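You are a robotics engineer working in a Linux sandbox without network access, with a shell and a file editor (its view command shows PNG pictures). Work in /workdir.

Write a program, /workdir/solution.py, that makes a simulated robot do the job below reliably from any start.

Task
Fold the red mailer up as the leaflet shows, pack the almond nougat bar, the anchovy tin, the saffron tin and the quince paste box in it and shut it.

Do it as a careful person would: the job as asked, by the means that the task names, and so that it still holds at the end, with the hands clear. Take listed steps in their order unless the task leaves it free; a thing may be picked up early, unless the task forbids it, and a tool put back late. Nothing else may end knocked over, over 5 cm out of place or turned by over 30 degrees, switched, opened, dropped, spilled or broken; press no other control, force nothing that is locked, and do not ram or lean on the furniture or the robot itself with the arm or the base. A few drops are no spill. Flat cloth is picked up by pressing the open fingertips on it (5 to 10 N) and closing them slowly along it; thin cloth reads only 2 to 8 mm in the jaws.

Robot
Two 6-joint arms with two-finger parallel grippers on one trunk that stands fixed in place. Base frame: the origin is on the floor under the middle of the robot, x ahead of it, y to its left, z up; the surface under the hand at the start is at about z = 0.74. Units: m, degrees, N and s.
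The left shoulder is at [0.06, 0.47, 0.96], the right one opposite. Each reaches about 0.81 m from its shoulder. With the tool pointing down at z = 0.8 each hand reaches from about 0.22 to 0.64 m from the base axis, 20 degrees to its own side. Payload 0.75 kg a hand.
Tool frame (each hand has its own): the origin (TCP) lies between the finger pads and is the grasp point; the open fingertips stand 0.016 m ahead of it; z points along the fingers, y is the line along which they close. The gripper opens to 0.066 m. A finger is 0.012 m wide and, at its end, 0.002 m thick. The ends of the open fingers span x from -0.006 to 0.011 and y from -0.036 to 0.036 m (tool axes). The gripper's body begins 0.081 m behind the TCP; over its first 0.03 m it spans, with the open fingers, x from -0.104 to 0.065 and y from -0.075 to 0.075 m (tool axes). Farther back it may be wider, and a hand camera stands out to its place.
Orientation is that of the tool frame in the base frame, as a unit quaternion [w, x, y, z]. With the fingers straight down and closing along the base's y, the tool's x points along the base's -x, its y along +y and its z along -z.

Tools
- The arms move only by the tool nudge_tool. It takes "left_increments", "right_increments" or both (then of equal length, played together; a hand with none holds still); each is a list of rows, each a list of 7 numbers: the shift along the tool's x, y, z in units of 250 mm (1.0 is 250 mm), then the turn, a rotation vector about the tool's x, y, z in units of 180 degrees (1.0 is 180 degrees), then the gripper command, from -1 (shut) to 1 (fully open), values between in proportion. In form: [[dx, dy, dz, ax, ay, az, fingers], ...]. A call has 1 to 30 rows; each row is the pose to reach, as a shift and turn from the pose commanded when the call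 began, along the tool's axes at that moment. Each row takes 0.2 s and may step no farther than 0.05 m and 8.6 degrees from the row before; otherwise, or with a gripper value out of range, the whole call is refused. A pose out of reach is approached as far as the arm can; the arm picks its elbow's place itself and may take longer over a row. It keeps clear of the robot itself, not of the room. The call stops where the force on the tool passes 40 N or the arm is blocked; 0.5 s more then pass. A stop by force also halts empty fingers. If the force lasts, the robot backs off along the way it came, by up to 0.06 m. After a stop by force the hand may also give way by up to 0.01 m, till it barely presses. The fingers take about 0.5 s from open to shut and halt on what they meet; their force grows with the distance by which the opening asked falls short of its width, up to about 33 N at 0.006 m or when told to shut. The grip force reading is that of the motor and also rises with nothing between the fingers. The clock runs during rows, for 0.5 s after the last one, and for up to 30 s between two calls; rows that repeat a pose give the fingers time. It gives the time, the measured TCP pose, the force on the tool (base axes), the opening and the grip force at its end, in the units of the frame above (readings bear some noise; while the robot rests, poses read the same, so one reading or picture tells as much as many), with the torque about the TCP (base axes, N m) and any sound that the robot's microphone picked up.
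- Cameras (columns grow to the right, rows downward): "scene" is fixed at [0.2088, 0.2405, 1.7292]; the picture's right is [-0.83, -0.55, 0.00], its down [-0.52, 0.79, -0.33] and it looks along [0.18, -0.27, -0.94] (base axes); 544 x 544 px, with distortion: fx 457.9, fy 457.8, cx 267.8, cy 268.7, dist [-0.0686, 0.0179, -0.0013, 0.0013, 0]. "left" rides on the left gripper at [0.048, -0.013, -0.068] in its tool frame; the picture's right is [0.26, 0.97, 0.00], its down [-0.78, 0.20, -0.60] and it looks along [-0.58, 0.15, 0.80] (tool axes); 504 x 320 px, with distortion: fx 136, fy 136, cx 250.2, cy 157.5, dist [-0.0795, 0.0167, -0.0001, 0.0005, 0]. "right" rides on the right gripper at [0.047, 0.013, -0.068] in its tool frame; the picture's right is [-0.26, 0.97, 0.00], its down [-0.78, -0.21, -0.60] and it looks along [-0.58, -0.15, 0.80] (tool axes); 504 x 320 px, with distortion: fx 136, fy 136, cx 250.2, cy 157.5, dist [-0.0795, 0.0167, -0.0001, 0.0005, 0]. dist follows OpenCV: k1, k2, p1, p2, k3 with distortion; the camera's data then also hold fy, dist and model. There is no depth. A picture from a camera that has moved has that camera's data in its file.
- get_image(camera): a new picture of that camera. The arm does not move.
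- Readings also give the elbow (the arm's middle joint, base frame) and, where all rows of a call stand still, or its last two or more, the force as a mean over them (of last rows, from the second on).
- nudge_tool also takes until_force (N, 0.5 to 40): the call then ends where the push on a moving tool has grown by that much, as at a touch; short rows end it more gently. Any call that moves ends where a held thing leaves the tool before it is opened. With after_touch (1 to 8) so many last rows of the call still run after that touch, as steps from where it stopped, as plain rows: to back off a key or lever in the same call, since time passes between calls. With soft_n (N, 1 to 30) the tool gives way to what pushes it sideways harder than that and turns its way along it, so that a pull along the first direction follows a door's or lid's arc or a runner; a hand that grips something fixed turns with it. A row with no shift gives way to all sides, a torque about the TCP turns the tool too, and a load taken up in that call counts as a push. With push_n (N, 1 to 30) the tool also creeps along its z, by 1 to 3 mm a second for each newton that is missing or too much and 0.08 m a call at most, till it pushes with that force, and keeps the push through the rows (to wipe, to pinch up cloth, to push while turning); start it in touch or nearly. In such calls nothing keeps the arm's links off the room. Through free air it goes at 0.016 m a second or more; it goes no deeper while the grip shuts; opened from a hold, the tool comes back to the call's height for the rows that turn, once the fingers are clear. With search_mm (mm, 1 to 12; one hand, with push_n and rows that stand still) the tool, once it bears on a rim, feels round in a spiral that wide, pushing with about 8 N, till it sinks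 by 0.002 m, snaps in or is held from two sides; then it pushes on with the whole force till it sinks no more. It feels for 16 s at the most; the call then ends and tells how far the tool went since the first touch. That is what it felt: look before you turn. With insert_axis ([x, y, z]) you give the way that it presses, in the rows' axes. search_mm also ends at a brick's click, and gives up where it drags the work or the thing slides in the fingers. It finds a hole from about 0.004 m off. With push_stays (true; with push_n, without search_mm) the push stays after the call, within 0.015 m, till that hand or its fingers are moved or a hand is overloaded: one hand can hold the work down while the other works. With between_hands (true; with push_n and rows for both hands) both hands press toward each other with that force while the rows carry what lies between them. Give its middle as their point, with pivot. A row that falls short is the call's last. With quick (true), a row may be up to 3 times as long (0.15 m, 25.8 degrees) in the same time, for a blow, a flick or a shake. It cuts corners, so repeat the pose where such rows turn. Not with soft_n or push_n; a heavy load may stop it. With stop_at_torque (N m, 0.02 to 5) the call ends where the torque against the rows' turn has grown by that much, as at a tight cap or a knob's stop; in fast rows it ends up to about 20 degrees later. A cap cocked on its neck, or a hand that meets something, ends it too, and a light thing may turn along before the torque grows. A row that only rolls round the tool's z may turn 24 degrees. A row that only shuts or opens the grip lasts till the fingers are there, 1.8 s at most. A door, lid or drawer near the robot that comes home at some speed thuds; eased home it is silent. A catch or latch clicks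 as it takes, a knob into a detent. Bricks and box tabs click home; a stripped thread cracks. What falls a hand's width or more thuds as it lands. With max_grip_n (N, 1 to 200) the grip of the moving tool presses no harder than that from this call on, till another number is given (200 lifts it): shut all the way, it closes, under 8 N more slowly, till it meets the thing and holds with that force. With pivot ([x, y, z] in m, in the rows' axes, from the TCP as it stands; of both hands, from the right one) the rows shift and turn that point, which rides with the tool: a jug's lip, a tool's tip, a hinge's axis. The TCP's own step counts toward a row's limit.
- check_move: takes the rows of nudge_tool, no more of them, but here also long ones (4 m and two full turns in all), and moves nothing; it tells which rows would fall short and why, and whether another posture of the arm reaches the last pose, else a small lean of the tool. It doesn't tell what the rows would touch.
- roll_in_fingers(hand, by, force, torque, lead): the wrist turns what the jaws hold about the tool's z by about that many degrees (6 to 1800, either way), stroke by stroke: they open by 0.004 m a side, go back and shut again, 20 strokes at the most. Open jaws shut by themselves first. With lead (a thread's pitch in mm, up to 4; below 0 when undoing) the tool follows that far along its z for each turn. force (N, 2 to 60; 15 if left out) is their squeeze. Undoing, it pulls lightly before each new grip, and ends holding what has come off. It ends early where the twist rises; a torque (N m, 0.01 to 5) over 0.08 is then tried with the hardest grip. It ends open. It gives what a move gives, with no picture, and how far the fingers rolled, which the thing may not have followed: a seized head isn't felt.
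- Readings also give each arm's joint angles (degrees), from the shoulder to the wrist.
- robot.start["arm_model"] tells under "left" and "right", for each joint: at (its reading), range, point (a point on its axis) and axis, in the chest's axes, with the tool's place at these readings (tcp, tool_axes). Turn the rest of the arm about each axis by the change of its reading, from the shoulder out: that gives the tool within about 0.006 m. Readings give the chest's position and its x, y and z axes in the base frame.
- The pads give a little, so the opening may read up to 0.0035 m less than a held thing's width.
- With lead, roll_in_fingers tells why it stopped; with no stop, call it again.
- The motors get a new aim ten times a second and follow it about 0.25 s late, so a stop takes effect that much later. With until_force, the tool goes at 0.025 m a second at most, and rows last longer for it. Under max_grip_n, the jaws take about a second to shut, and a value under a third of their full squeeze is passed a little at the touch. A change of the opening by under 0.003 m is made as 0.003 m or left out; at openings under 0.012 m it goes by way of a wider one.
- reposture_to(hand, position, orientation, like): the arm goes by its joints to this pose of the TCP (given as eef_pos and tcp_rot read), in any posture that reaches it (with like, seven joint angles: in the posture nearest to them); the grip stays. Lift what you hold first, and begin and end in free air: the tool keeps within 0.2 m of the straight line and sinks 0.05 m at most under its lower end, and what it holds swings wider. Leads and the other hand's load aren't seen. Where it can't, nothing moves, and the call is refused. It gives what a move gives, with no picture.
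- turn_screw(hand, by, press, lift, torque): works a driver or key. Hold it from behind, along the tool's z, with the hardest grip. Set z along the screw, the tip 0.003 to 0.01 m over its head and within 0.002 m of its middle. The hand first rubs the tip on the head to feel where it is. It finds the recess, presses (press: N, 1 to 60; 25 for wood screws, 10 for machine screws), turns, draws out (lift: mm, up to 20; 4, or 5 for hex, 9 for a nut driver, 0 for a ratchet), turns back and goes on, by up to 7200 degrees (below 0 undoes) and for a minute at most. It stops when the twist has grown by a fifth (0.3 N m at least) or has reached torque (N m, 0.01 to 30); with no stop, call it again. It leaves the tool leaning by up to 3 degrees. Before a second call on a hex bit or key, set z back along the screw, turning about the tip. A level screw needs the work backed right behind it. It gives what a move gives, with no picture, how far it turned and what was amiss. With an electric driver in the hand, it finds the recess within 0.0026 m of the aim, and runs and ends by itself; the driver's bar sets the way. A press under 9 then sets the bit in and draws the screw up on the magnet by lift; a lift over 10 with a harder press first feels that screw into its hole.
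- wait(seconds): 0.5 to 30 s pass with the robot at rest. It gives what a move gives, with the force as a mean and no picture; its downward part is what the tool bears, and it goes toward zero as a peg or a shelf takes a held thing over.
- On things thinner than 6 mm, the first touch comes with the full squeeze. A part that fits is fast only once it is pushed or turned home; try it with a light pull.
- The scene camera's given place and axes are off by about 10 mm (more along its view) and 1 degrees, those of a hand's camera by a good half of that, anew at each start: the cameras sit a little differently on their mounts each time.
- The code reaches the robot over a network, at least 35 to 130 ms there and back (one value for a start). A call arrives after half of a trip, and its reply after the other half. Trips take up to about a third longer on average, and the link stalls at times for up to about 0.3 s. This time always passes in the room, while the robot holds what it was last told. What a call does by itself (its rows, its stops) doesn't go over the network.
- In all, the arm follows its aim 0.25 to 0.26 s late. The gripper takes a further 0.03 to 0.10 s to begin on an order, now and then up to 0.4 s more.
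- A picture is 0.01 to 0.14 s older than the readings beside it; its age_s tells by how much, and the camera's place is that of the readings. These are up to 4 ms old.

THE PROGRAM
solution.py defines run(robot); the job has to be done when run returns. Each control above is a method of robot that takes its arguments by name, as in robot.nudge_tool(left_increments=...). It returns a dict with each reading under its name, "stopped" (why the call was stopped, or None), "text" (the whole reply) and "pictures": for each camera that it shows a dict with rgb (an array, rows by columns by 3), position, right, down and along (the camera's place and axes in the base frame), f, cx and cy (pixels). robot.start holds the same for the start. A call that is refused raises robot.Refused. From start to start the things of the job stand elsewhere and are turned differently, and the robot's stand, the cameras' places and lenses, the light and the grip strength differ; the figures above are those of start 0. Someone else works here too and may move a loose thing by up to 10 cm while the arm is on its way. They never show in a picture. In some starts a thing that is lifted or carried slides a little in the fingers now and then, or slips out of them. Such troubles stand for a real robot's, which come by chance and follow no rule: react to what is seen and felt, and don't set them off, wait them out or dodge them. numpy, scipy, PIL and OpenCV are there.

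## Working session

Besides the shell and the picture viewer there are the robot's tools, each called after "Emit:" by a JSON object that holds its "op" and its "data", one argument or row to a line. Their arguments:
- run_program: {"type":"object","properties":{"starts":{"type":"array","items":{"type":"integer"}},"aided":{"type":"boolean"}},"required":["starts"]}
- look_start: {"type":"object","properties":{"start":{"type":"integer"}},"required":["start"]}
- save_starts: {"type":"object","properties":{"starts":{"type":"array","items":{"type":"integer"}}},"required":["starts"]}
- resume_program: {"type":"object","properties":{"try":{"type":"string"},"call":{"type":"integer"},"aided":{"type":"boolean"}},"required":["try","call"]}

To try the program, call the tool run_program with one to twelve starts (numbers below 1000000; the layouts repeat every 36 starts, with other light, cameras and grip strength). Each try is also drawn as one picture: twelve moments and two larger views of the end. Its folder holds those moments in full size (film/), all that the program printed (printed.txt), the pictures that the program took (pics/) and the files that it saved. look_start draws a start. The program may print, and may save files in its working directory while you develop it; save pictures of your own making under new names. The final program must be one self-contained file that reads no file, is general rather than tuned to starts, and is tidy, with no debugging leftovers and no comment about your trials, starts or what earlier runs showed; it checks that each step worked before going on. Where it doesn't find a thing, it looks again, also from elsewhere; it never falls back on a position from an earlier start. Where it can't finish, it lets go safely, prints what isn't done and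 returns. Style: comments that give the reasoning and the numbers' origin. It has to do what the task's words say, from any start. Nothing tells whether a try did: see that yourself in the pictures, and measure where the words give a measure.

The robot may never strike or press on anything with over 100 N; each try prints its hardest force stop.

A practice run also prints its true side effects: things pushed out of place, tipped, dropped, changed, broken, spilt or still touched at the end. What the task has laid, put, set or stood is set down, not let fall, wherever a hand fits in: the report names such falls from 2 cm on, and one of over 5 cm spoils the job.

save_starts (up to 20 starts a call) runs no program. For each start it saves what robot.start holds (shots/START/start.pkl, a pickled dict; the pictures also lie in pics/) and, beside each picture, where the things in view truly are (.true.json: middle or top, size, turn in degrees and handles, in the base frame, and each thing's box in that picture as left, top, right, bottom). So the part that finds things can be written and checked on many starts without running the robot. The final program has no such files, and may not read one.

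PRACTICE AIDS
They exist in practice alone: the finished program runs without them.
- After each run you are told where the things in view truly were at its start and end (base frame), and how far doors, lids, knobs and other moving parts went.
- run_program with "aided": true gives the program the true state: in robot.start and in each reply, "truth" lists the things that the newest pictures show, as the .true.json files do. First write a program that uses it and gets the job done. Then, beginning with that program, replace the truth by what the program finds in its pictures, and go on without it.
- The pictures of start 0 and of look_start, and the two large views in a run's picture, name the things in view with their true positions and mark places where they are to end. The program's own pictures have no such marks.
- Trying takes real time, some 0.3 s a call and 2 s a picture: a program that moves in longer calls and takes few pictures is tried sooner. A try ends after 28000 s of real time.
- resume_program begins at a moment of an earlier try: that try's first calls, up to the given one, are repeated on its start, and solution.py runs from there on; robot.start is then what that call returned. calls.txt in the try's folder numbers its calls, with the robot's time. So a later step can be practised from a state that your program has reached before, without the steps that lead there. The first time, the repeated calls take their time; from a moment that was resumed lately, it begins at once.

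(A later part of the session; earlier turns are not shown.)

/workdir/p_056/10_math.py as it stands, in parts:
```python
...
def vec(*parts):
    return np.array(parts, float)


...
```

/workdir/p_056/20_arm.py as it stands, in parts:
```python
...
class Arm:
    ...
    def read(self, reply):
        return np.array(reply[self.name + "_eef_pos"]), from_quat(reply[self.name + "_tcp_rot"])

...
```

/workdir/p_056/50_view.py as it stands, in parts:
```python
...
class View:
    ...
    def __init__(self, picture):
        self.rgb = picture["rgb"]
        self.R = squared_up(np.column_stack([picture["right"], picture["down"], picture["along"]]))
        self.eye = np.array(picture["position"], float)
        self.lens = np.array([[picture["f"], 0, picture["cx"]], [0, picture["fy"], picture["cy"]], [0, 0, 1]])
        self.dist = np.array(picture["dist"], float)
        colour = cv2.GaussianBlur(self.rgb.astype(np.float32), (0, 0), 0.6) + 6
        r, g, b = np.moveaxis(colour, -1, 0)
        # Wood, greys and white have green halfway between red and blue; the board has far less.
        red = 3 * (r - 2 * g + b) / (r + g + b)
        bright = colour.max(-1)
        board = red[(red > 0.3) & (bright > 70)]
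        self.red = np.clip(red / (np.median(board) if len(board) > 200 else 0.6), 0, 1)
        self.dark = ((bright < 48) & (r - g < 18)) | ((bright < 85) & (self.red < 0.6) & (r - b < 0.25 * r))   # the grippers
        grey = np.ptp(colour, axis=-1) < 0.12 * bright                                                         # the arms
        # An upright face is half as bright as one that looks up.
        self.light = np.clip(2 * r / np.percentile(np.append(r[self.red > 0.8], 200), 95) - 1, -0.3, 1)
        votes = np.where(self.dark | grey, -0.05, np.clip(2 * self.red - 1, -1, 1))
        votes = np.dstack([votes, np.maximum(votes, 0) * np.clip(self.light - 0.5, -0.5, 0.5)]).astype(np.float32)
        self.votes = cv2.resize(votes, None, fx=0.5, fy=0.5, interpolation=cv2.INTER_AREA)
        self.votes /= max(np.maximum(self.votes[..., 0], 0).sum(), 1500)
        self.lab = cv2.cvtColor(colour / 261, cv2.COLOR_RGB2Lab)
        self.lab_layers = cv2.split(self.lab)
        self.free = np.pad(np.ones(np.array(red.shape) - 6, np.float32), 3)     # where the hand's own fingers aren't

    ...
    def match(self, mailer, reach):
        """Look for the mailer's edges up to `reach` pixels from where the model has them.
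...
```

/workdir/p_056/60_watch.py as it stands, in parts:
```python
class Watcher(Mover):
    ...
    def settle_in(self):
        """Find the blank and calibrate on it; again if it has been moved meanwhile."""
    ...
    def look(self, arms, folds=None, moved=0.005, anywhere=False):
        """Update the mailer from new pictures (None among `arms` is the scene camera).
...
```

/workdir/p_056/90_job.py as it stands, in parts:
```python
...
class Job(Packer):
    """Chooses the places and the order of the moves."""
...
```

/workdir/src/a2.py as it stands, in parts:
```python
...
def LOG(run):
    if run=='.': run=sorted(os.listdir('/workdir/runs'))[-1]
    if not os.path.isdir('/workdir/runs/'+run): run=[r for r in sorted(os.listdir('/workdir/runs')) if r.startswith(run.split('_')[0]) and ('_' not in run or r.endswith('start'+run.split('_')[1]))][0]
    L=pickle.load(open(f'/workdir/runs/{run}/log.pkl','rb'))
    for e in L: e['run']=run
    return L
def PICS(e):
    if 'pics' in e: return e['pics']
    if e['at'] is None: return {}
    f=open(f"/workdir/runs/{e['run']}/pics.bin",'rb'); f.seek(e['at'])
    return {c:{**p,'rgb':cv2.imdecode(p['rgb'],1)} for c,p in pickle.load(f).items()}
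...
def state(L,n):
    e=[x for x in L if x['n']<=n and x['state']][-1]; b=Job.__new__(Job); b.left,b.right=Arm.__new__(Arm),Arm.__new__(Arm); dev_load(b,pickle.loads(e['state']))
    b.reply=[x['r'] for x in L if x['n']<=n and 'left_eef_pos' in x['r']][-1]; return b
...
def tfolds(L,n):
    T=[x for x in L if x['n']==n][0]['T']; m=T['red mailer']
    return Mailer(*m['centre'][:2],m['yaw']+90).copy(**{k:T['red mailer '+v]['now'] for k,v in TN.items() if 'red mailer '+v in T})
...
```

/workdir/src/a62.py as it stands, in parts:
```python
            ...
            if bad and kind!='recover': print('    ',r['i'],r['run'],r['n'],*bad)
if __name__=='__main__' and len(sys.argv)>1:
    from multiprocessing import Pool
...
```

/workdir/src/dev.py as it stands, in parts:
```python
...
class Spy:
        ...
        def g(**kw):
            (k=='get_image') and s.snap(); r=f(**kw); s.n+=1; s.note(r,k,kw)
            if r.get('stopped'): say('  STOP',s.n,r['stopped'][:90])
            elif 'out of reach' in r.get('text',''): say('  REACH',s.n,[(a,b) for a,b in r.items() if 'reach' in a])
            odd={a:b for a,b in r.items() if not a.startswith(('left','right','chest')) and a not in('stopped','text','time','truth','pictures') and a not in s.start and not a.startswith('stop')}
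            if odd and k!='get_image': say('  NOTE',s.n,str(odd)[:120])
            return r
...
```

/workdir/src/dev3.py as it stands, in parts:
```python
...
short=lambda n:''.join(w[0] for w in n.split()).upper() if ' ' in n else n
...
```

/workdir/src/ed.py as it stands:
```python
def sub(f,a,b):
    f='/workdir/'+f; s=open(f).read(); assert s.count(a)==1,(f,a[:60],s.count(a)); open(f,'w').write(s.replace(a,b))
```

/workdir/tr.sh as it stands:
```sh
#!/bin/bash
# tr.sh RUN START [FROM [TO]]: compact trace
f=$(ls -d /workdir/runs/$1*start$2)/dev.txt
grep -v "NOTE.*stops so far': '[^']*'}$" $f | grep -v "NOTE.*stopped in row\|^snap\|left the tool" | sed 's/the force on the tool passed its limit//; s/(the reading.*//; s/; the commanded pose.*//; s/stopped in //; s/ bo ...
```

```bash
cd /workdir && ./tr.sh 056 239 | grep -v "hold_down\|peel" | cut -c1-160 | awk '/pack_in/{f=1} {if(f||/FAILED|wall|tray/) print}' | head -70
```

```text
#36 look_over_table tray t=84
  #43 tray 0.96 at 0.428 -0.220 0 err 2 1 -1 z [0.74, 0.753] tilt 0
#43 raise_wall back t=95
 >61 fold_wall back [0.42, 0.17, -17.0] 
#79 raise_wall front t=196
 >98 fold_wall front [0.398, 0.17, -7.0] 
#329 pack_in almond nougat bar t=802
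  #337 almond 0.96 at 0.333 -0.219 92 err 5 4 1 
  #339 almond 0.93 at 0.333 -0.221 92 err 5 2 1 
  #346 carry 0.342 0.054 -6 err 5 2 1 ag 0.80 lid -52/-51, tuck 80/82
  #350 DROP almond nougat bar at y -96 to [  -4. -126.   50.] 84.0 tilt 41
  #358 STROKE out almond nougat bar to [ -10. -166.    8.] 86.0 tilt 0 age 0
  #358 stroke 0.343 0.059 -6 err 4 -3 1 ag 0.80 
#358 pack_in almond nougat bar t=854
 >358 look_over_table almond nougat bar 
  #365 tray 0.94 at 0.448 -0.253 12 err 6 0 0 z [0.74, 0.753] tilt 0
  #365 almond 0.94 at 0.329 -0.109 88 err 7 -1 2 z [0.74, 0.757] tilt 0
  #365 anchovy 0.91 at 0.428 -0.252 100 err 6 4 -2 
  #365 quince 0.91 at 0.521 -0.192 12 err 9 3 0 
  #365 saffron 0.70 at 0.537 -0.275 12 err 8 2 0 
  #369 almond 0.77 at 0.327 -0.107 88 err 5 1 2 z [0.74, 0.757] tilt 0
  #371 almond 0.69 at 0.327 -0.105 88 err 5 3 2 z [0.74, 0.757] tilt 0
  #378 carry 0.343 0.059 -6 err 5 3 0 ag 0.79 
  #384 almond 0.96 at 0.347 0.062 84 err 5 2 0 z [0.743, 0.76] tilt 0
#385 pack_in anchovy tin t=897
  #389 anchovy 0.84 at 0.428 -0.254 104 err 6 2 2 
  #391 anchovy 0.76 at 0.428 -0.256 100 err 6 0 -2 
  #398 carry 0.343 0.059 -6 err 6 3 0 ag 0.76 
  #402 DROP anchovy tin at y -90 to [-11. -67.  54.] 84.0 tilt 32
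  #409 STROKE in anchovy tin to [-11. -43.  28.] 84.0 tilt 0 age 0
  #409 stroke 0.343 0.059 -6 err 6 3 0 ag 0.76 
  #411 anchovy 0.43 at 0.345 0.069 80 err 12 48 -4 z [0.76, 0.777] tilt 0
  #411 anchovy 0.65 at 0.338 0.023 84 err 5 2 0 z [0.76, 0.777] tilt 0
#412 pack_in anchovy tin t=933
  #416 anchovy 0.92 at 0.338 0.023 84 err 5 2 0 z [0.76, 0.777] tilt 0
  #418 anchovy 0.92 at 0.337 0.023 84 err 4 2 0 z [0.76, 0.777] tilt 0
  #425 carry 0.343 0.059 -6 err 4 3 -0 ag 0.67 
  #431 anchovy 0.87 at 0.344 0.063 84 err 4 1 1 z [0.76, 0.777] tilt 0
#432 pack_in saffron tin t=958
  #436 saffron 0.89 at 0.535 -0.275 12 err 6 2 0 
  #438 saffron 0.83 at 0.533 -0.276 12 err 4 1 0 
  #445 carry 0.343 0.059 -6 err 6 1 0 ag 0.76 tuck 80/73
  #451 saffron 0.70 at 0.344 0.026 84 err 3 0 0 z [0.777, 0.793] tilt 0
#452 pack_in quince paste t=990
  #456 quince 0.97 at 0.517 -0.193 12 err 5 2 0 
  #458 quince 0.96 at 0.516 -0.193 12 err 4 2 0 
  #465 carry 0.343 0.059 -6 err 5 3 0 ag 0.74 tuck 80/72
  #469 DROP quince paste at y -134 to [  -2. -139.    8.] -86.0 tilt 0
  #477 STROKE out quince paste to [  -2. -139.    8.] -86.0 tilt 0 age 0
  #477 stroke 0.343 0.059 -6 err 5 3 0 ag 0.74 tuck 80/72
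#477 pack_in quince paste t=1027
 >477 look_over_table quince paste 
  #484 tray 0.94 at 0.448 -0.253 12 err 6 0 0 z [0.74, 0.753] tilt 0
  #484 quince 0.97 at 0.339 -0.076 96 err 7 1 2 z [0.74, 0.757] tilt 0
  #488 quince 0.96 at 0.337 -0.074 92 err 5 3 -2 z [0.74, 0.757] tilt 0
  #490 quince 0.90 at 0.337 -0.074 96 err 5 3 2 z [0.74, 0.757] tilt 0
  #497 carry 0.343 0.059 -6 err 5 2 0 ag 0.75 tuck 80/71
  #503 quince 0.95 at 0.351 0.098 84 err 5 4 0 z [0.777, 0.794] tilt 0
#504 close_up t=1069
  #525 survey 0.331 0.062 -6 err 4 2 0 ag 0.82 lid 91/90, tuck 88/91
#525 finish t=1117
RESULT [] t 1138.5
real 4749 cpu 144
```

```bash
cd /workdir && for s in 242 217; do echo == $s; ./tr.sh 056 $s | grep -v "hold_down\|peel" | cut -c1-140 | awk '/pack_in/{f=1} {if(f||/FAILED/) print}' | grep -v "tray 0\.\|recover t" | head -52; done
```

```text
== 242
#335 pack_in almond nougat bar t=808
  #342 almond 0.96 at 0.347 -0.208 96 err 6 0 1 
  #344 almond 0.97 at 0.347 -0.210 96 err 6 -2 1 
  #351 carry 0.343 0.060 -5 err 6 -4 -0 ag 0.76 lid -51/-50, tuck 80/83
  #355 DROP almond nougat bar at y -80 to [ -9. -60.  51.] 85.0 tilt 37
  #362 STROKE in almond nougat bar to [ -5. -14.  11.] 85.0 tilt 0 age 0
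  #362 stroke 0.344 0.064 -5 err 5 -8 -0 ag 0.76 
  #364 almond 0.45 at 0.350 0.064 84 err 8 21 -1 z [0.743, 0.76] tilt 0
  #364 almond 0.95 at 0.348 0.040 84 err 6 -3 -1 z [0.743, 0.76] tilt 0
#365 pack_in almond nougat bar t=861
  #369 almond 0.95 at 0.348 0.038 84 err 6 -5 -1 z [0.743, 0.76] tilt 0
  #371 almond 0.92 at 0.348 0.041 84 err 6 -2 -1 z [0.743, 0.76] tilt 0
  #378 carry 0.343 0.061 -5 err 6 -1 -1 ag 0.49 
  #384 almond 0.96 at 0.348 0.058 84 err 7 -2 0 z [0.743, 0.76] tilt 0
#385 pack_in anchovy tin t=886
  #389 anchovy 0.88 at 0.425 -0.206 96 err 6 -5 1 
  #391 anchovy 0.87 at 0.424 -0.206 96 err 5 -5 1 
  #398 carry 0.343 0.062 -5 err 6 -3 -0 ag 0.75 
  #402 DROP anchovy tin at y -125 to [ -12. -126.   42.] 85.0 tilt 46
  #410 STROKE out anchovy tin to [ -20. -175.    8.] 90.0 tilt 0 age 0
  #410 stroke 0.343 0.062 -5 err 6 -3 -0 ag 0.75 
#410 pack_in anchovy tin t=919
 >410 look_over_table anchovy tin 
  #417 anchovy 0.94 at 0.321 -0.117 92 err 8 -3 2 z [0.74, 0.757] tilt 0
  #417 quince 0.93 at 0.521 -0.173 16 err 9 -3 0 
  #417 saffron 0.68 at 0.542 -0.255 16 err 7 -5 0 
  #421 anchovy 0.93 at 0.319 -0.116 92 err 6 -2 2 z [0.74, 0.757] tilt 0
  #423 anchovy 0.92 at 0.319 -0.117 92 err 6 -3 2 z [0.74, 0.757] tilt 0
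  #430 carry 0.343 0.062 -5 err 6 -4 -1 ag 0.74 
  #436 anchovy 0.87 at 0.348 0.055 84 err 6 -5 -1 z [0.76, 0.777] tilt 0
#437 pack_in saffron tin t=963
  #441 saffron 0.88 at 0.540 -0.255 16 err 5 -4 0 
  #443 saffron 0.87 at 0.540 -0.255 16 err 5 -4 0 
  #450 carry 0.343 0.062 -5 err 6 -4 -0 ag 0.76 
  #456 saffron 0.76 at 0.343 0.025 88 err 4 -4 4 z [0.777, 0.793] tilt 0
#457 pack_in quince paste t=992
  #461 quince 0.97 at 0.517 -0.175 16 err 5 -5 0 
  #463 quince 0.96 at 0.517 -0.175 16 err 5 -5 0 
 >467 put_back 
  #476 survey 0.343 0.062 -5 err 6 -4 -0 ag 0.72 
#476 pack_in quince paste t=1020
 >476 look_over_table quince paste 
  #483 quince 0.79 at 0.393 -0.140 64 err 7 -1 5 z [0.74, 0.777] tilt 16
  #487 quince 0.91 at 0.390 -0.141 60 err 4 -2 1 z [0.74, 0.777] tilt 16
  #489 quince 0.83 at 0.388 -0.145 64 err 2 -6 5 z [0.74, 0.777] tilt 16
  #496 carry 0.343 0.062 -5 err 7 -3 -0 ag 0.75 
  #500 DROP quince paste at y -68 to [-11. -63.  66.] -95.0 tilt 9
  #507 STROKE in quince paste to [ -9. -59.  40.] -95.0 tilt 45 age 0
  #507 stroke 0.343 0.062 -5 err 7 -3 -0 ag 0.75 
  #509 quince 0.03 at 0.358 0.084 0 err 23 83 -85 z [0.751, 0.808] tilt 45
  #509 quince 0.19 at 0.302 0.137 104 err -33 136 19 z [0.751, 0.808] tilt 45
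#510 pack_in quince paste t=1074
== 217
#344 pack_in almond nougat bar t=821
  #352 almond 0.96 at 0.397 -0.198 72 err 2 0 -1 
  #354 almond 0.95 at 0.399 -0.195 72 err 4 3 -1 
  #361 carry 0.345 0.055 -5 err 3 -0 1 ag 0.75 lid -46/-47, tuck 69/72
  #365 DROP almond nougat bar at y -63 to [ -4. -56.  48.] 85.0 tilt 35
  #372 STROKE in almond nougat bar to [ -1. -15.  11.] 85.0 tilt 0 age 0
  #372 stroke 0.346 0.060 -5 err 2 -5 1 ag 0.75 
  #374 almond 0.50 at 0.346 0.047 84 err 0 7 -1 z [0.743, 0.76] tilt 0
  #374 almond 0.95 at 0.350 0.041 84 err 4 1 -1 z [0.743, 0.76] tilt 0
#375 pack_in almond nougat bar t=873
  #379 almond 0.96 at 0.347 0.039 84 err 1 -1 -1 z [0.743, 0.76] tilt 0
  #381 almond 0.95 at 0.348 0.042 84 err 2 2 -1 z [0.743, 0.76] tilt 0
  #388 carry 0.345 0.060 -5 err 3 2 0 ag 0.56 
  #394 almond 0.96 at 0.347 0.060 84 err 3 1 -1 z [0.743, 0.76] tilt 0
#395 pack_in anchovy tin t=898
  #399 anchovy 0.88 at 0.473 -0.222 72 err 4 -1 -1 
  #401 anchovy 0.90 at 0.472 -0.222 72 err 3 -1 -1 
  #408 carry 0.345 0.060 -5 err 3 1 0 ag 0.69 
  #414 anchovy 0.89 at 0.347 0.061 84 err 1 -1 -1 z [0.76, 0.777] tilt 0
#415 pack_in saffron tin t=926
  #419 saffron 0.79 at 0.556 -0.292 164 err 4 -1 1 
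  #421 saffron 0.91 at 0.558 -0.291 164 err 6 0 1 
  #428 carry 0.345 0.060 -5 err 3 1 0 ag 0.70 tuck 68/77
  #432 DROP saffron tin at y -64 to [-48. -62.  21.] 96.0 tilt 90
  #439 STROKE in saffron tin to [-48. -62.  21.] 96.0 tilt 90 age 0
  #439 stroke 0.345 0.060 -5 err 3 1 0 ag 0.70 
  #441 saffron 0.08 at 0.348 0.035 84 err 52 32 -12 z [0.743, 0.779] tilt 90
  #441 saffron 0.36 at 0.302 0.074 176 err 6 71 80 z [0.743, 0.779] tilt 90
#442 pack_in saffron tin t=963
 >442 look_over_table saffron tin 
  #449 quince 0.93 at 0.583 -0.210 164 err 6 1 1 
  #449 saffron 0.46 at 0.294 0.023 88 err -2 20 -8 z [0.743, 0.779] tilt 90
  #449 saffron 0.51 at 0.299 0.008 88 err 3 5 -8 z [0.743, 0.779] tilt 90
  #456 quince 0.95 at 0.583 -0.210 164 err 6 1 1 
  #456 saffron 0.40 at 0.303 0.013 96 err 7 10 0 z [0.743, 0.779] tilt 90
  #456 saffron 0.42 at 0.303 0.005 84 err 7 2 -12 z [0.743, 0.779] tilt 90
  #463 quince 0.85 at 0.581 -0.211 164 err 4 0 1 
  #463 saffron 0.37 at 0.160 -0.370 0 err -136 -373 84 z [0.743, 0.779] tilt 90
  #463 saffron 0.74 at 0.577 -0.216 164 err 281 -219 68 z [0.743, 0.779] tilt 90
  #467 saffron 0.13 at 0.583 -0.212 160 err 287 -215 64 z [0.743, 0.779] tilt 90
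  FAILED 467 Failed("the saffron tin isn't where it was") ['pack_in:1871', 'pack:1719', 'approach:1604']
  #474 survey 0.345 0.060 -5 err 3 1 0 ag 0.74 
#474 pack_in saffron tin t=1024
 >474 look_over_table saffron tin 
  #481 quince 0.92 at 0.583 -0.210 164 err 6 1 1 
  #481 saffron 0.38 at 0.294 0.023 88 err -2 20 -8 z [0.743, 0.779] tilt 90
  #481 saffron 0.46 at 0.299 0.008 88 err 3 5 -8 z [0.743, 0.779] tilt 90
  #488 quince 0.95 at 0.583 -0.210 164 err 6 1 1 
  #488 saffron 0.38 at 0.305 0.013 96 err 9 10 0 z [0.743, 0.779] tilt 90
  #488 saffron 0.40 at 0.303 0.005 84 err 7 2 -12 z [0.743, 0.779] tilt 90
  #495 quince 0.85 at 0.581 -0.211 164 err 4 0 1 
  #495 saffron 0.37 at 0.160 -0.150 0 err -136 -153 84 z [0.743, 0.779] tilt 90
```

```bash
cd /workdir && ls shots | sort -n | tr '\n' ' '; ls /tmp/*.pkl; ls src exp; du -sh runs; df -h /workdir | tail -1; ls runs | wc -l; cat src/col.py
```

```text
0 1 2 3 4 5 6 7 8 9 10 11 12 13 14 15 16 17 18 19 20 21 22 23 24 25 26 27 28 29 30 31 32 33 34 35 /tmp/cal.pkl
/tmp/log.pkl
/tmp/trays0.pkl
exp:
all.py
c1.py
drops.py
e1.py
e2.py
e3.py
e4.py
e5.py
e6.py
e7.py
f1.py
f2.py
f3.py
f4.py
f5.py
f6.py
g1.py
g2.py
h1.py
h2.py
h3.py
h4.py
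h5.py
h6.py
h7.py
k1.py
k2.py
k3.py
probe.py
r1.py
r2.py
stepwise.py

src:
70_fold_043.py
80_pack_043.py
a2.py
a45.py
a60.py
a61.py
a62.py
a63.py
an.py
col.py
dev.py
dev2.py
dev3.py
devlib.py
ed.py
trays.pkl
vis0.py
3.6G	runs
/dev/vda        252G  5.1G   77G   7% /
127
# offline clearance of the gripper against the mailer's panels (mm)
def _box(x,y,z,d=6):
    g=np.stack(np.meshgrid(*[np.linspace(a,b,max(2,int(abs(b-a)/d)+1)) for a,b in(x,y,z)],indexing='ij'),-1)
    m=np.ones(g.shape[:3],bool); m[1:-1,1:-1,1:-1]=False; return g[m]
def parts(f,hand=1):
    g=33*(1+f)/2; P={}
    for s in(1,-1):
        pts=[]
        for z in np.arange(16,-70,-3.):
            k=min(1,(16-z)/55); pts.append(_box((-2.5-23.5*k,7.5+22.5*k),(s*g,s*(g+2+26*k)),(z,z),4))
        P['f+' if s>0 else 'f-']=np.vstack(pts)
    P['rail']=_box((-25,25),(-76,76),(-75,-100)); P['cube']=_box((25,65),(-13*hand-12,-13*hand+12),(-66,-95))
    P['wrist']=_box((-30,30),(-40,40),(-94,-210)); P['d405']=np.vstack([_box((-104,-55),(-25,25),(-81,-135)),_box((-60,0),(-15,15),(-110,-150))])
    return P
_D=[ndimage.distance_transform_edt(np.pad(PANEL_MAP[::4,::4]!=i+1,100,constant_values=True)) for i in range(len(NAMES))]
def gaps(m,p,R,f,skip=(),hand=1,limit=12):
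    out={}; Rs,ts=m.frames()[:2]
    for k,pts in parts(f,hand).items():
        W=pts*MM@R.T+p; z=(W[:,2].min()-TABLE)/MM
        if z<limit: out[k,'table']=z
        for i,n in enumerate(NAMES):
            if (k[0]=='f' and n in skip): continue
            Lc=(W-ts[i])@Rs[i]/MM; c=np.round(Lc[:,:2]-GRID_ORIGIN+100).astype(int).clip(0,np.array(_D[i].shape)-1); d2=_D[i][c[:,0],c[:,1]]
            d=np.hypot(d2,Lc[:,2]).min()-1.3; ins=Lc[d2==0,2]
            if len(ins) and ins.min()<0<ins.max(): d=-min(-ins.min(),ins.max())-1.3
            if d<limit and not(abs(Rs[i][2,2])>.999 and ts[i][2]<TABLE+.003): out[k,short(n)]=d
    return ' '.join(f'{a}/{b}:{v:.0f}' for (a,b),v in out.items())
ARM={h:Arm(pickle.load(open('/workdir/shots/0/start.pkl','rb')),h) for h in('left','right')}
def qs(h,p,R,fl=False):
    q=ARM[h].posture(p,R,fl); return None if q is None else np.degrees(q).round().astype(int).tolist()
def minx(p,R,f=1): W=np.vstack(list(parts(f).values()))*MM@R.T+p; W=W[W[:,2]<.87]; return round(W[:,0].min(),3)
```

```bash
cd /workdir && export OMP_NUM_THREADS=1 && cat > /tmp/a.py <<'E'
exec(open('/workdir/src/a2.py').read())
out={}
for r in sorted(os.listdir('runs')):
    if int(r[:3])<44 or not os.path.exists(f'runs/{r}/pics.bin'): continue
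    L=LOG(r)
    if L[0]['kind']!='start' or len(L)<37: continue
    es=[e for e in L if e['kind']=='get_image'][:16]
    cams=[list(PICS(e))[0] for e in es]
    if cams!=['left']*8+['right']*7+['scene']: print(r,cams); continue
    row=[]
    for cam in('left','right','scene'):
        st=[]
        for e,c in zip(es,cams):
            if c!=cam: continue
            rgb=PICS(e)[c]['rgb'].astype(np.float32); r_,g,b=np.moveaxis(rgb,-1,0)
            m=(r_>200)&(np.abs(g-b)<0.25*(r_-b))&(r_-g>35)
            if m.sum()>500: st.append((np.percentile(g[m],75),(r_[m]>250).mean()))
        row+=list(np.max(st,0)) if st else [0,0]
    out[r]=row
for r,row in sorted(out.items(),key=lambda kv:-max(kv[1][0::2]))[:25]: print(r,np.round(row,2))
print(len(out), np.percentile([[v[0],v[2],v[4]] for v in out.values()],[5,25,50,75,95],axis=0))
E
time python3 /tmp/a.py
```

```text
Traceback (most recent call last):
  File "/tmp/a.py", line 5, in <module>
    L=LOG(r)
  File "<string>", line 7, in LOG
FileNotFoundError: [Errno 2] No such file or directory: '/workdir/runs/047_start82/log.pkl'

real	0m5.018s
user	0m4.565s
sys	0m0.243s
```

```bash
cd /workdir && cat src/dev3.py | head -60; cat src/dev.py | head -120; cat exp/all.py; cat mk.py
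```

```text
def dev_state(b):
    st={k:v for k,v in b.__dict__.items() if k not in('robot','reply','left','right','mailer','views','things')}
    st['dev_reply']={k:v for k,v in b.reply.items() if k not in('pictures','truth')}
    return dict(st=st,left=b.left.__dict__,right=b.right.__dict__,mailer=b.mailer.__dict__ if b.mailer else None,things={k:v.__dict__ for k,v in b.things.items()})
def dev_load(b,d):
    b.__dict__.update(d['st']); b.left.__dict__.update(d['left']); b.right.__dict__.update(d['right']); b.things={}
    if d['mailer']: b.mailer=Mailer(0,0,0); b.mailer.__dict__.update(d['mailer'])
    for k,v in d.get('things',{}).items(): b.things[k]=Thing.__new__(Thing); b.things[k].__dict__.update(v)
TN={'front':'front wall','back':'back wall','lid':'lid','tuck':'tuck flap'}
for sd in('left','right'):
    for k,v in(('front ear','front ear'),('back ear','back ear'),('wing','lid wing'),('outer','outer wall'),('rim','wall top'),('inner','inner wall')): TN[f'{sd} {k}']=f'{sd} {v}'
short=lambda n:''.join(w[0] for w in n.split()).upper() if ' ' in n else n
def truth(b,tag='',since=None):
    spy=b.robot; m=spy.T.get('red mailer'); since=spy.n-3 if since is None else since; out=[]; last=spy.__dict__.setdefault('last',{})
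    for k,n in TN.items():
        t=spy.T.get('red mailer '+n); e=b.mailer.folds[k]
        if t and spy.seen['red mailer '+n]>=since and (abs(t['now']-last.get(k,0))>1.5 or abs(e-t['now'])>6):
            out.append(f"{short(k)} {t['now']:.0f}/{e:.0f}"); last[k]=t['now']
    if m:
        d=b.mailer.place-vec(*m['centre'][:2],m['yaw']+90)
        say(f"  #{spy.n} {tag} box {m['centre'][0]:.3f} {m['centre'][1]:.3f} {(m['yaw']+90+270)%360-270:.0f}{' TILT %d'%m['tilt'] if m['tilt'] else ''} err {d[0]*1e3:.0f} {d[1]*1e3:.0f} {(d[2]+90)%180-90:.0f} ag {b.agreement:.2f}",', '.join(out))
def tip(b,arm,pt,tag=''):
    m=b.mailer; p,R=b.where(arm); p2,R2=arm.pose(arm.aim); o=m.point(0,0,0)
    say(f'  #{b.robot.n} {tag} at',(m.axes.T@(p+R@pt-o)/MM).round(1),'aim',(m.axes.T@(p2+R2@pt-o)/MM).round(1),'F',np.round(b.reply[arm.name+'_wrist_force']))
def peek(b,*cams):
    n=b.robot.n
    for c in cams: b.robot.get_image(camera=c)
    truth(b,'peek',n+1)
def ang(b,n): return b.robot.T['red mailer '+TN[n]]['now']
def _snapping(f):
    def g(b,*a,**k):
        b.robot.snap(); return f(b,*a,**k)
    return g
Mover.go=_snapping(Mover.go); Mover.travel=_snapping(Mover.travel)
SPY=[None]; DEPTH=[0]
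def _traced(cls,name,top):
    f=getattr(cls,name)
    def g(b,*a,**k):
        top_=top and DEPTH[0]==0
        if top_: b.robot.snap('step')
        say(f"{'#' if top_ else ' >'}{b.robot.n} {name}",*[x.__name__ if callable(x) else x.round(3).tolist() if isinstance(x,np.ndarray) else x for x in a if isinstance(x,(str,np.ndarray)) or callable(x)],f't={b.robot.t:.0f}' if top_ else '')
        DEPTH[0]+=1
        try: return f(b,*a,**k)
        except Exception as e:
            if DEPTH[0]==1: say('  FAILED',b.robot.n,repr(e)[:150],[f'{x.name}:{x.lineno}' for x in traceback.extract_tb(sys.exc_info()[2]) if x.name!='g'])
            raise
        finally: DEPTH[0]-=1
    g.__name__=name; setattr(cls,name,g)
for _n in('raise_wall','fold_in','lock_side','fold_tuck_flap','pack_in','close_up','recover','settle_in','look_over_table','finish'): _traced(Job,_n,True)
for _n in('drag','lift_ear','fold_wall','lift_flap','raise_flap','roll_flap','slide','put_back'): _traced(Job,_n,False)
def _look(f):
    def g(b,*a,**k):
        n=b.robot.n
        try: return f(b,*a,**k)
        finally: truth(b,sys._getframe(1).f_code.co_name,n+1)
    return g
Job.look=_look(Job.look)
def _search(f):
    def g(name,*a,**k):
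        r=f(name,*a,**k); t=SPY[0].T.get('black treats tray' if name=='tray' else name)
import pickle, time, os, sys, traceback
np.set_printoptions(precision=4, suppress=True, linewidth=160)
DEVOUT=[None]
def say(*a):
    if DEVOUT[0] is None: DEVOUT[0]=open('dev.txt','w')
    print(*a,file=DEVOUT[0],flush=True)
class Spy:
    """logs every call; keeps the newest truth"""
    def __init__(s,robot):
        s.r=robot; s.start=robot.start; s.Refused=robot.Refused; s.log=[]; s.T={}; s.n=0; s.owner=None; s.seen={}; s.f=open('pics.bin','wb'); s.t=0
        s.note(robot.start,'start',{})
    def note(s,r,kind,kw):
        for t in r.get('truth') or []: s.T[t['name']]=t; s.seen[t['name']]=s.n
        s.t=r.get('time',s.t); at=None
        if r.get('pictures') and kind in('start','get_image'):
            at=s.f.tell(); pickle.dump({c:{**p,'rgb':cv2.imencode('.png',p['rgb'])[1]} for c,p in r['pictures'].items()},s.f); s.f.flush()
        s.log.append(dict(n=s.n,kind=kind,kw={k:v for k,v in kw.items() if 'incr' not in k},r={k:v for k,v in r.items() if k not in('pictures','truth')},T=dict(s.T),at=at,state=None))
    def snap(s,key='state'):
        if s.owner is not None:
            try: s.log[-1][key]=pickle.dumps(s.owner.dev_state())
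            except Exception as e: say('snap',e)
    def __getattr__(s,k):
        f=getattr(s.r,k)
        def g(**kw):
            (k=='get_image') and s.snap(); r=f(**kw); s.n+=1; s.note(r,k,kw)
            if r.get('stopped'): say('  STOP',s.n,r['stopped'][:90])
            elif 'out of reach' in r.get('text',''): say('  REACH',s.n,[(a,b) for a,b in r.items() if 'reach' in a])
            odd={a:b for a,b in r.items() if not a.startswith(('left','right','chest')) and a not in('stopped','text','time','truth','pictures') and a not in s.start and not a.startswith('stop')}
            if odd and k!='get_image': say('  NOTE',s.n,str(odd)[:120])
            return r
        return g
COUNT={}
def _limited(name):
    f=getattr(Job,name)
    def g(b,*a):
        k=(name,*a); COUNT[k]=COUNT.get(k,0)+1
        if COUNT[k]>(7 if name=='pack_in' else 4) or b.robot.t>1500: say('RESULT limit',k,'t',b.robot.t); raise SystemExit
        return f(b,*a)
    setattr(Job,name,g)
for _n in('raise_wall','fold_in','lock_side','fold_tuck_flap','pack_in','close_up'): _limited(_n)
main=whole
#!/usr/bin/env python3
"""mk.py exp/x.py [RUN CALL]...: dev solution = p/*.py + dev hooks + experiment;  mk.py final: p/*.py only"""
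import sys,glob,pickle
src=''.join(open(f).read() for f in sorted(glob.glob('/workdir/p/*.py')))
def key(r,n):
    e=[x for x in pickle.load(open(f'/workdir/runs/{r}/log.pkl','rb')) if x['n']==int(n)][0]
    assert e.get('step') or e['state'],'no state'
    return r,n,{k:list(t['centre']) for k,t in e['T'].items() if 'centre' in t}
if sys.argv[1]!='final':
    src+='\n'+open('/workdir/src/dev.py').read()+'\nRESUME=%r\n'%([key(r,n) for r,n in zip(sys.argv[2::2],sys.argv[3::2])],)+open('/workdir/src/dev3.py').read()+open(sys.argv[1]).read()
compile(src,'solution.py','exec'); open('/workdir/solution.py','w').write(src); print('built',sys.argv[1:])
```

```bash
cd /workdir && export OMP_NUM_THREADS=1 && sed -i "s/not os.path.exists(f'runs\/{r}\/pics.bin')/not os.path.exists(f'runs\/{r}\/log.pkl')/" /tmp/a.py && time python3 /tmp/a.py; sed -n 60,200p src/dev3.py
```

```text
049_start82 ['left', 'scene', 'left', 'scene']
050_start82 ['left', 'scene', 'left', 'scene']
051_start82 ['left', 'scene']
056_start236 [203.     0.95 176.     0.97 129.     0.  ]
055_start184 [178.     0.89 153.     0.9  129.     0.46]
055_start186 [173.     0.91 164.     0.91 124.     0.  ]
045_start46 [172.     0.91 159.     0.9  114.     0.  ]
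055_start212 [171.     0.9  165.     0.93 121.     0.  ]
053_start133 [153.     0.53 169.     0.91 141.     0.83]
055_start194 [169.     0.91 168.     0.87 131.     0.58]
046_start87 [168.     0.79 150.     0.38 125.     0.17]
053_start126 [164.     0.85 166.     0.88 126.     0.03]
055_start185 [137.     0.48 166.     0.79 117.     0.15]
055_start210 [166.     0.89 146.     0.91  97.     0.  ]
045_start38 [137.     0.87 158.     0.95 138.     0.82]
054_start144 [140.    0.3 157.    0.9 111.    0. ]
045_start49 [153.     0.81 156.     0.92 124.     0.58]
046_start102 [156.     0.74 148.     0.93 105.     0.  ]
053_start120 [153.     0.81 149.     0.82 117.     0.  ]
053_start110 [152.     0.84 125.     0.14 112.     0.  ]
054_start151 [124.     0.3  149.     0.89  82.     0.  ]
054_start171 [148.     0.91 136.     0.85   0.     0.  ]
053_start135 [147.     0.92 132.     0.76 106.     0.  ]
045_start36 [124.     0.67 145.     0.91 102.     0.  ]
045_start41 [145.     0.89 124.     0.32 120.     0.79]
055_start196 [112.     0.01 145.     0.92  89.     0.  ]
055_start201 [126.     0.27 142.     0.92 105.     0.  ]
054_start154 [129.     0.24 141.     0.93 104.     0.  ]
65 [[113.4 110.2  82.8]
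 [121.  124.   96. ]
 [129.  132.  102. ]
 [145.  146.  111. ]
 [171.8 166.  129. ]]
        r=f(name,*a,**k); t=SPY[0].T.get('black treats tray' if name=='tray' else name)
        say(f"  #{SPY[0].n} {name.split()[0]} {r.score:.2f} at {r.foot[0]:.3f} {r.foot[1]:.3f} {r.yaw:.0f}",'err',*((r.foot[:2]-t['centre'][:2])*1e3).round().astype(int) if t else '',f"{(r.yaw-t['yaw']-90*(name=='tray')+90)%180-90:.0f} z {t['foot_top_z']} tilt {t['tilt']}" if t else '')
        return r
    return g
search_plane=_search(search_plane)
def _errs(f):
    def g(b,seen):
        r=f(b,seen); b.dev_misfit=(len(seen),round(float(r.mean()),2),round(float(r.max()),2)); return r
    return g
Job.fit_errors=_errs(Job.fit_errors)
def whole(b):
    try:
        if not RESUME:
            b.settle_in(); say('  calibrated',getattr(b,'dev_misfit',None)); truth(b); b.look_over_table('tray')
        undone=b.work()
    except (Failed,b.robot.Refused) as why: undone=[f'everything, because {why}']
    b.finish(); print('Not done:',undone[:1]) if undone else print('done'); say('RESULT',undone[:1],'t',b.robot.t)
def run(robot):
    global RESUME
    RESUME=min(RESUME,key=lambda r:sum(np.abs(np.subtract(r[2].get(t['name'],0),t['centre'])).sum() for t in robot.start.get('truth',[]) if 'centre' in t)) if RESUME and robot.start.get('time',9)>1 else []
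    spy=SPY[0]=Spy(robot); t0=time.time(); b=Job.__new__(Job) if RESUME else Job(spy); spy.owner=b; Job.dev_state=dev_state
    if RESUME:
        b.robot,b.reply,b.left,b.right=spy,spy.start,Arm.__new__(Arm),Arm.__new__(Arm)
        L=pickle.load(open(f'/workdir/runs/{RESUME[0]}/log.pkl','rb')); e=[x for x in L if x['n']==int(RESUME[1])][0]
        dev_load(b,pickle.loads(e.get('step') or e['state'])); spy.n=e['n']; spy.T={**e['T'],**spy.T}; spy.seen={k:0 for k in spy.T}; spy.log[0]['n']=spy.n
        if 'left_eef_pos' not in b.reply: b.reply=b.dev_reply
    try: main(b)
    except SystemExit: pass
    except Exception: print("FAIL",[(f.name,f.lineno) for f in traceback.extract_tb(sys.exc_info()[2]) if f.name!="g"][1:],repr(sys.exc_info()[1])[:200])
    finally:
        spy.snap(); pickle.dump(spy.log,open('log.pkl','wb')); say('real',round(time.time()-t0),'cpu',round(time.process_time()))
real	0m15.353s
user	0m14.496s
sys	0m0.587s
```

```bash
cd /workdir && export OMP_NUM_THREADS=1 && cat > src/cal.py <<'E'
# offline replay of settle_in's first round: cal.py GAIN RUN...
exec(open('/workdir/src/a2.py').read())
import os
if os.environ.get('P'): exec(''.join(open(f).read() for f in sorted(glob.glob('/workdir/'+os.environ['P']+'/*.py'))))
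def gained(pics,k,cams=('left','right','scene')):
    return {c:{**p,'rgb':np.clip(p['rgb'].astype(np.float32)*(k if c in cams else 1),0,255).round().astype(np.uint8)} for c,p in pics.items()}
def replay(r,k=1.0):
    L=LOG(r); es=iter([e for e in L if e['kind']=='get_image'][:16])
    class Rb:
        start={**L[0]['r'],'pictures':gained(PICS(L[0]),k)}
        def get_image(s,camera):
            e=next(es); b.reply=[x['r'] for x in L if x['n']<=e['n'] and 'left_eef_pos' in x['r']][-1]; return dict(pictures=gained(PICS(e),k))
    b=Job(Rb()); b.travel=lambda *a,**k:None
    stat={}; fe=b.fit_errors
    def fe2(seen):
        m=fe(seen); stat['n']=[sum(s[0] is a for s in seen) for a in(b.left,b.right)]; stat['m']=m.mean(); return m
    b.fit_errors=fe2
    global fit
    f0=fit; sh=[]
    def f1(*a,**k):
        o=f0(*a,**k); sh.append(o[1].sum()/max(1,o[0].sum())); return o
    fit=f1
    try: b.settle_in(); ok=True
    except (StopIteration,KeyError): ok=False
    finally: fit=f0
    m=L[0]['T'].get('red mailer'); d=b.mailer.place-vec(*m['centre'][:2],m['yaw']+90) if m and b.mailer else np.zeros(3)
    return f"{r[4:]} k{k} {'ok ' if ok else 'BAD'} n {stat.get('n')} misfit {stat.get('m',0):.2f} share {np.mean(sh[:8]):.2f} {np.mean(sh[8:15]):.2f} min {min(sh):.2f} scene {np.round(sh[15:],2)} err {d[0]*1e3:.1f} {d[1]*1e3:.1f} {(d[2]+90)%180-90:.1f}"
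if __name__=='__main__':
    for r in sys.argv[2:]:
        for k in sys.argv[1].split(','): print(replay(r,float(k)),flush=True)
E
time python3 src/cal.py 1,1.15,1.3,0.6 056_236 055_184 055_186 055_196
```

```text
236 k1.0 BAD n [1, 5] misfit 0.80 share 0.17 0.77 min 0.00 scene [] err -1.1 4.5 0.3
236 k1.15 BAD n [0, 2] misfit 0.28 share 0.08 0.37 min 0.00 scene [] err -2.7 5.9 0.0
236 k1.3 BAD n None misfit 0.00 share 0.05 0.14 min 0.00 scene [] err 23.0 -1.0 0.0
236 k0.6 BAD n [1, 5] misfit 0.78 share 0.16 0.77 min 0.00 scene [] err -1.1 4.4 0.3
184 k1.0 ok  n [8, 7] misfit 0.89 share 0.81 0.88 min 0.66 scene [0.66 0.84] err 3.1 -2.6 -0.8
184 k1.15 BAD n [3, 7] misfit 1.02 share 0.39 0.83 min 0.09 scene [] err 1.3 -5.2 -0.5
184 k1.3 BAD n [2, 6] misfit 1.50 share 0.23 0.68 min 0.00 scene [] err -0.2 -4.6 -0.4
184 k0.6 ok  n [8, 7] misfit 0.89 share 0.81 0.88 min 0.69 scene [0.69 0.83] err 3.1 -2.6 -0.8
186 k1.0 ok  n [8, 7] misfit 0.86 share 0.83 0.84 min 0.59 scene [0.59 0.89] err 4.9 4.8 0.2
186 k1.15 ok  n [8, 6] misfit 1.08 share 0.77 0.76 min 0.52 scene [0.58 0.87] err 5.7 4.9 0.4
186 k1.3 BAD n [4, 4] misfit 1.42 share 0.41 0.45 min 0.00 scene [] err 6.7 3.7 -1.2
186 k0.6 ok  n [8, 7] misfit 0.94 share 0.84 0.84 min 0.70 scene [0.7  0.92] err 4.9 4.7 0.2
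196 k1.0 ok  n [7, 6] misfit 0.46 share 0.89 0.86 min 0.78 scene [0.78 0.95] err -8.4 4.0 0.4
196 k1.15 ok  n [8, 6] misfit 1.02 share 0.88 0.82 min 0.73 scene [0.76 0.95] err -8.4 4.0 0.4
196 k1.3 ok  n [8, 5] misfit 1.30 share 0.83 0.72 min 0.62 scene [0.76 0.93] err -7.4 3.4 0.5
196 k0.6 ok  n [7, 6] misfit 0.45 share 0.89 0.86 min 0.79 scene [0.91 0.95] err -8.4 4.0 0.4
real	5m23.946s
user	5m14.415s
sys	0m9.449s
```

```bash
cd /workdir && export OMP_NUM_THREADS=1 && python3 - <<'E'
exec(open('/workdir/src/ed.py').read())
sub('p/50_view.py','''        red = 3 * (r - 2 * g + b) / (r + g + b)
        bright = colour.max(-1)
        board = red[(red > 0.3) & (bright > 70)]
        self.red = np.clip(red / (np.median(board) if len(board) > 200 else 0.6), 0, 1)
''','''        lack, total, bright = r - 2 * g + b, r + g + b, colour.max(-1)
        board = (lack / total)[(lack > 0.1 * total) & (bright > 70)]
        # Overexposed, it turns pink: red stops at the top of its range, and green comes up toward it.
        full = np.minimum(total * (np.median(board) if len(board) > 200 else 0.2), np.maximum(0.8 * (261 - g), 25))
        self.red = np.clip(lack / full, 0, 1)
''')
sub('p/50_view.py','''        self.light = np.clip(2 * r / np.percentile(np.append(r[self.red > 0.8], 200), 95) - 1, -0.3, 1)
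''','''        shine = np.maximum(r, 1.8 * g * self.red)
        self.light = np.clip(2 * shine / np.percentile(np.append(shine[self.red > 0.8], 200), 95) - 1, -0.3, 1)
''')
sub('p/50_view.py','np.ones(np.array(red.shape) - 6, np.float32)','np.ones(np.array(r.shape) - 6, np.float32)')
E
(python3 src/cal.py 1,1.15 056_236 055_184 > /tmp/c1.txt &  python3 src/cal.py 1,1.3 055_186 055_196 > /tmp/c2.txt; wait); cat /tmp/c1.txt /tmp/c2.txt
```

```text
236 k1.0 ok  n [6, 6] misfit 1.47 share 0.75 0.78 min 0.59 scene [0.66 0.86] err 2.0 1.2 0.1
236 k1.15 BAD n [2, 5] misfit 0.56 share 0.32 0.77 min 0.11 scene [] err -4.7 5.7 1.0
184 k1.0 ok  n [8, 7] misfit 0.64 share 0.82 0.85 min 0.64 scene [0.64 0.81] err 1.1 -1.1 -0.8
184 k1.15 ok  n [8, 7] misfit 0.90 share 0.82 0.80 min 0.57 scene [0.57 0.69] err 3.4 -2.6 -0.7
186 k1.0 ok  n [8, 7] misfit 0.79 share 0.85 0.80 min 0.57 scene [0.57 0.85] err 4.0 5.9 0.2
186 k1.3 ok  n [8, 7] misfit 1.70 share 0.78 0.74 min 0.51 scene [0.51 0.76] err 4.8 4.6 0.2
196 k1.0 ok  n [8, 6] misfit 0.74 share 0.88 0.84 min 0.73 scene [0.79 0.95] err -8.5 4.8 0.5
196 k1.3 ok  n [7, 5] misfit 1.08 share 0.79 0.81 min 0.65 scene [0.76 0.9 ] err -8.4 5.0 0.6
```

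```bash
cd /workdir && grep -h -B0 "calibrated" runs/0[45]*/dev.txt | sed 's/.*calibrated //' | tr -d '(),' | sort -n | awk '{printf "%s/%s/%s  ", $1,$2,$3}'; echo; grep -h "look_over_table tray" runs/0[45]*/dev.txt | awk '{print $1}' | sort | uniq -c
```

```text
--//  --//  --//  --//  --//  --//  --//  --//  --//  --//  --//  --//  --//  --//  --//  --//  --//  --//  --//  --//  --//  --//  --//  --//  --//  --//  --//  --//  --//  --//  --//  --//  --//  --//  --//  --//  --//  --//  --//  --//  --//  --//  --//  --//  --//  --//  --//  --//  --//  --//  --//  --//  --//  --//  --//  --//  --//  --//  --//  --//  --//  --//  13/0.46/0.92  13/0.52/0.89  14/0.33/1.24  14/0.39/0.76  14/0.39/0.84  14/0.43/0.62  14/0.44/1.49  14/0.5/1.36  14/0.56/1.26  14/0.57/1.26  14/0.57/1.43  14/0.58/1.81  14/0.62/1.98  14/0.64/2.03  14/0.66/1.77  14/0.77/2.18  14/np.float640.31/  14/np.float640.32/  14/np.float640.55/  15/0.28/0.97  15/0.38/1.17  15/0.41/1.42  15/0.42/0.91  15/0.44/0.86  15/0.49/1.55  15/0.49/1.86  15/0.51/1.34  15/0.54/1.04  15/0.55/1.34  15/0.55/1.72  15/0.62/1.46  15/0.63/1.18  15/0.66/1.79  15/0.7/1.88  15/0.75/1.98  15/0.86/2.42  15/0.89/2.4  15/1.15/2.97  15/np.float640.32/  15/np.float640.36/  15/np.float640.38/  15/np.float640.41/  15/np.float640.42/  15/np.float640.44/  15/np.float640.46/  15/np.float640.48/  15/np.float640.5/  15/np.float640.51/  15/np.float640.51/  15/np.float640.52/  15/np.float640.54/  15/np.float640.57/  15/np.float640.63/  15/np.float640.65/  15/np.float640.66/  15/np.float640.69/  15/np.float640.76/  15/np.float640.77/  15/np.float640.81/  15/np.float640.81/  15/np.float640.98/  15/np.float641.1/  15/np.float641.38/  
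     61 #36
      2 #72
```

```bash
cd /workdir && export OMP_NUM_THREADS=1 && cat > src/lk.py <<'E'
# offline replay of the looks of a run: lk.py GAINS RUN...
exec(open('/workdir/src/a2.py').read())
import os,re
if os.environ.get('P'): exec(''.join(open(f).read() for f in sorted(glob.glob('/workdir/'+os.environ['P']+'/*.py'))))
def gained(pics,k): return {c:{**p,'rgb':np.clip(p['rgb'].astype(np.float32)*k,0,255).round().astype(np.uint8)} for c,p in pics.items()}
def replay(r,k):
    L=LOG(r); out=[]; ags=[]; errs=[]
    for line in open(f"/workdir/runs/{L[0]['run']}/dev.txt"):
        m=re.match(r'  #(\d+) (survey|peel|drag|lift_ear|lift_flap|open_lid|hold_down|carry) box',line)
        if not m or m[2] in('hold_down',): continue
        n,tag=int(m[1]),m[2]; ns=[n-1,n] if tag in('survey','hold_down','carry') else [n]
        b=state(L,ns[0]-1); es=iter([x for x in L if x['n'] in ns])
        class Rb:
            def get_image(s,camera): return dict(pictures=gained(PICS(next(es)),k))
        b.robot=Rb(); cams=[list(PICS(x))[0] for x in L if x['n'] in ns]
        names=list(b.outcomes[0]) if b.outcomes else []
        try: b.look([getattr(b,c) if c!='scene' else None for c in cams],{x:10 for x in names},0.015 if tag=='survey' and not names else 0.005,anywhere=tag=='survey')
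        except Failed: out.append(f'{n} {tag} FAILED'); continue
        t=tfolds(L,n); d=b.mailer.place-t.place; ags.append(b.agreement); errs.append(d[:2]*1e3)
        bad={short(x):(round(t.folds[x]),round(b.mailer.folds[x])) for x in t.folds if abs(t.folds[x]-b.mailer.folds[x])>7 and (x in names or 'ear' not in x)}
        if bad or b.agreement<0.55: out.append(f'{n} {tag} ag {b.agreement:.2f} {bad}')
    errs=np.array(errs)
    print(r,'k',k,len(ags),'ag mean %.3f min %.2f'%(np.mean(ags),min(ags)),'err sd',errs.std(0),'max',np.abs(errs-np.median(errs,0)).max(0),*out,sep=' | ',flush=True)
for r in sys.argv[2:]:
    for k in sys.argv[1].split(','): replay(r,float(k))
E
time (P=p_056 python3 src/lk.py 1,1.15 055_184 > /tmp/c1.txt &  python3 src/lk.py 1,1.15 055_184 > /tmp/c2.txt; wait); cat /tmp/c1.txt /tmp/c2.txt
```

```text
055_184 | k | 1.0 | 33 | ag mean 0.793 min 0.60 | err sd | [1.14 1.43] | max | [2.85 3.71] | 150 peel ag 0.79 {'back': (86, 102)} | 159 lift_flap ag 0.63 {'front': (92, 82), 'back': (86, 104), 'LR': (1, 12)} | 170 survey ag 0.83 {'LO': (0, 21)} | 253 survey ag 0.87 {'RO': (0, 22)} | 321 open_lid ag 0.82 {'LW': (96, 103)} | 461 carry ag 0.64 {'LW': (96, 105)} | 489 survey ag 0.93 {'LW': (96, 107)}
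055_184 | k | 1.15 | 33 | ag mean 0.775 min 0.55 | err sd | [1.18 1.4 ] | max | [3.24 2.85] | 150 peel ag 0.56 {'back': (86, 102)} | 159 lift_flap ag 0.55 {'back': (86, 104), 'LO': (6, -6)} | 170 survey ag 0.83 {'LO': (0, 21)} | 253 survey ag 0.87 {'RO': (0, 22)} | 461 carry ag 0.68 {'tuck': (69, 76), 'LW': (96, 107)} | 489 survey ag 0.91 {'LW': (96, 108)}
055_184 | k | 1.0 | 33 | ag mean 0.787 min 0.59 | err sd | [1.15 1.37] | max | [2.75 2.86] | 150 peel ag 0.75 {'back': (86, 97)} | 159 lift_flap ag 0.69 {'back': (86, 103)} | 170 survey ag 0.84 {'LO': (0, 22)} | 242 lift_flap ag 0.85 {'RR': (17, 9)} | 253 survey ag 0.88 {'RO': (0, 22)} | 345 carry ag 0.73 {'LW': (96, 103)} | 393 carry ag 0.64 {'LW': (96, 104)} | 461 carry ag 0.66 {'tuck': (69, 76), 'LW': (96, 106)} | 489 survey ag 0.92 {'LW': (96, 108)}
055_184 | k | 1.15 | 33 | ag mean 0.761 min 0.54 | err sd | [1.26 1.6 ] | max | [3.76 3.42] | 150 peel ag 0.74 {'back': (86, 97)} | 159 lift_flap ag 0.54 {'front': (92, 82), 'back': (86, 104)} | 170 survey ag 0.87 {'LO': (0, 22)} | 253 survey ag 0.88 {'RO': (0, 22)} | 317 survey ag 0.79 {'LW': (96, 80)} | 461 carry ag 0.61 {'LW': (96, 103)} | 489 survey ag 0.85 {'LW': (96, 108)}
real	2m34.112s
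user	4m54.093s
sys	0m4.310s
```

```bash
cd /workdir && export OMP_NUM_THREADS=1 && rm -rf pA pB && cp -r p pA && cp -r p pB && sed -i 's/0.8 \* (261 - g), 25/0.9 * (261 - g), 30/; s/shine = np.maximum(r, 1.8 \* g \* self.red)/shine = r/' pA/50_view.py && sed -i 's/0.8 \* (261 - g), 25/0.9 * (261 - g), 30/' pB/50_view.py && time (P=pA python3 src/lk.py 1,1.15 055_184 > /tmp/c1.txt &  P=pB python3 src/lk.py 1,1.15 055_184 > /tmp/c2.txt; wait); cat /tmp/c1.txt /tmp/c2.txt | cut -c1-420
```

```text
055_184 | k | 1.0 | 33 | ag mean 0.793 min 0.60 | err sd | [1.12 1.36] | max | [2.57 2.82] | 150 peel ag 0.75 {'back': (86, 96)} | 159 lift_flap ag 0.70 {'back': (86, 104)} | 170 survey ag 0.85 {'LO': (0, 22)} | 253 survey ag 0.88 {'RO': (0, 22), 'RR': (45, 53)} | 461 carry ag 0.68 {'LW': (96, 107)} | 489 survey ag 0.93 {'LW': (96, 108)}
055_184 | k | 1.15 | 33 | ag mean 0.783 min 0.60 | err sd | [1.23 1.45] | max | [3.42 2.85] | 150 peel ag 0.76 {'back': (86, 97)} | 159 lift_flap ag 0.67 {'back': (86, 103)} | 170 survey ag 0.84 {'LO': (0, 22)} | 253 survey ag 0.87 {'RO': (0, 22)} | 317 survey ag 0.79 {'LW': (96, 80)} | 461 carry ag 0.68 {'LW': (96, 106)} | 489 survey ag 0.88 {'LW': (96, 108)}
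055_184 | k | 1.0 | 33 | ag mean 0.792 min 0.59 | err sd | [1.13 1.35] | max | [2.59 2.77] | 150 peel ag 0.75 {'back': (86, 97)} | 159 lift_flap ag 0.72 {'back': (86, 104)} | 170 survey ag 0.85 {'LO': (0, 22)} | 253 survey ag 0.88 {'RO': (0, 22)} | 461 carry ag 0.66 {'LW': (96, 106)} | 489 survey ag 0.93 {'LW': (96, 108)}
055_184 | k | 1.15 | 33 | ag mean 0.784 min 0.61 | err sd | [1.24 1.43] | max | [3.46 2.69] | 150 peel ag 0.74 {'back': (86, 97)} | 159 lift_flap ag 0.68 {'back': (86, 102)} | 170 survey ag 0.84 {'LO': (0, 22)} | 253 survey ag 0.87 {'RO': (0, 22)} | 461 carry ag 0.66 {'LW': (96, 106)} | 489 survey ag 0.88 {'LW': (96, 108)}
real	2m35.986s
user	4m57.757s
sys	0m4.209s
```

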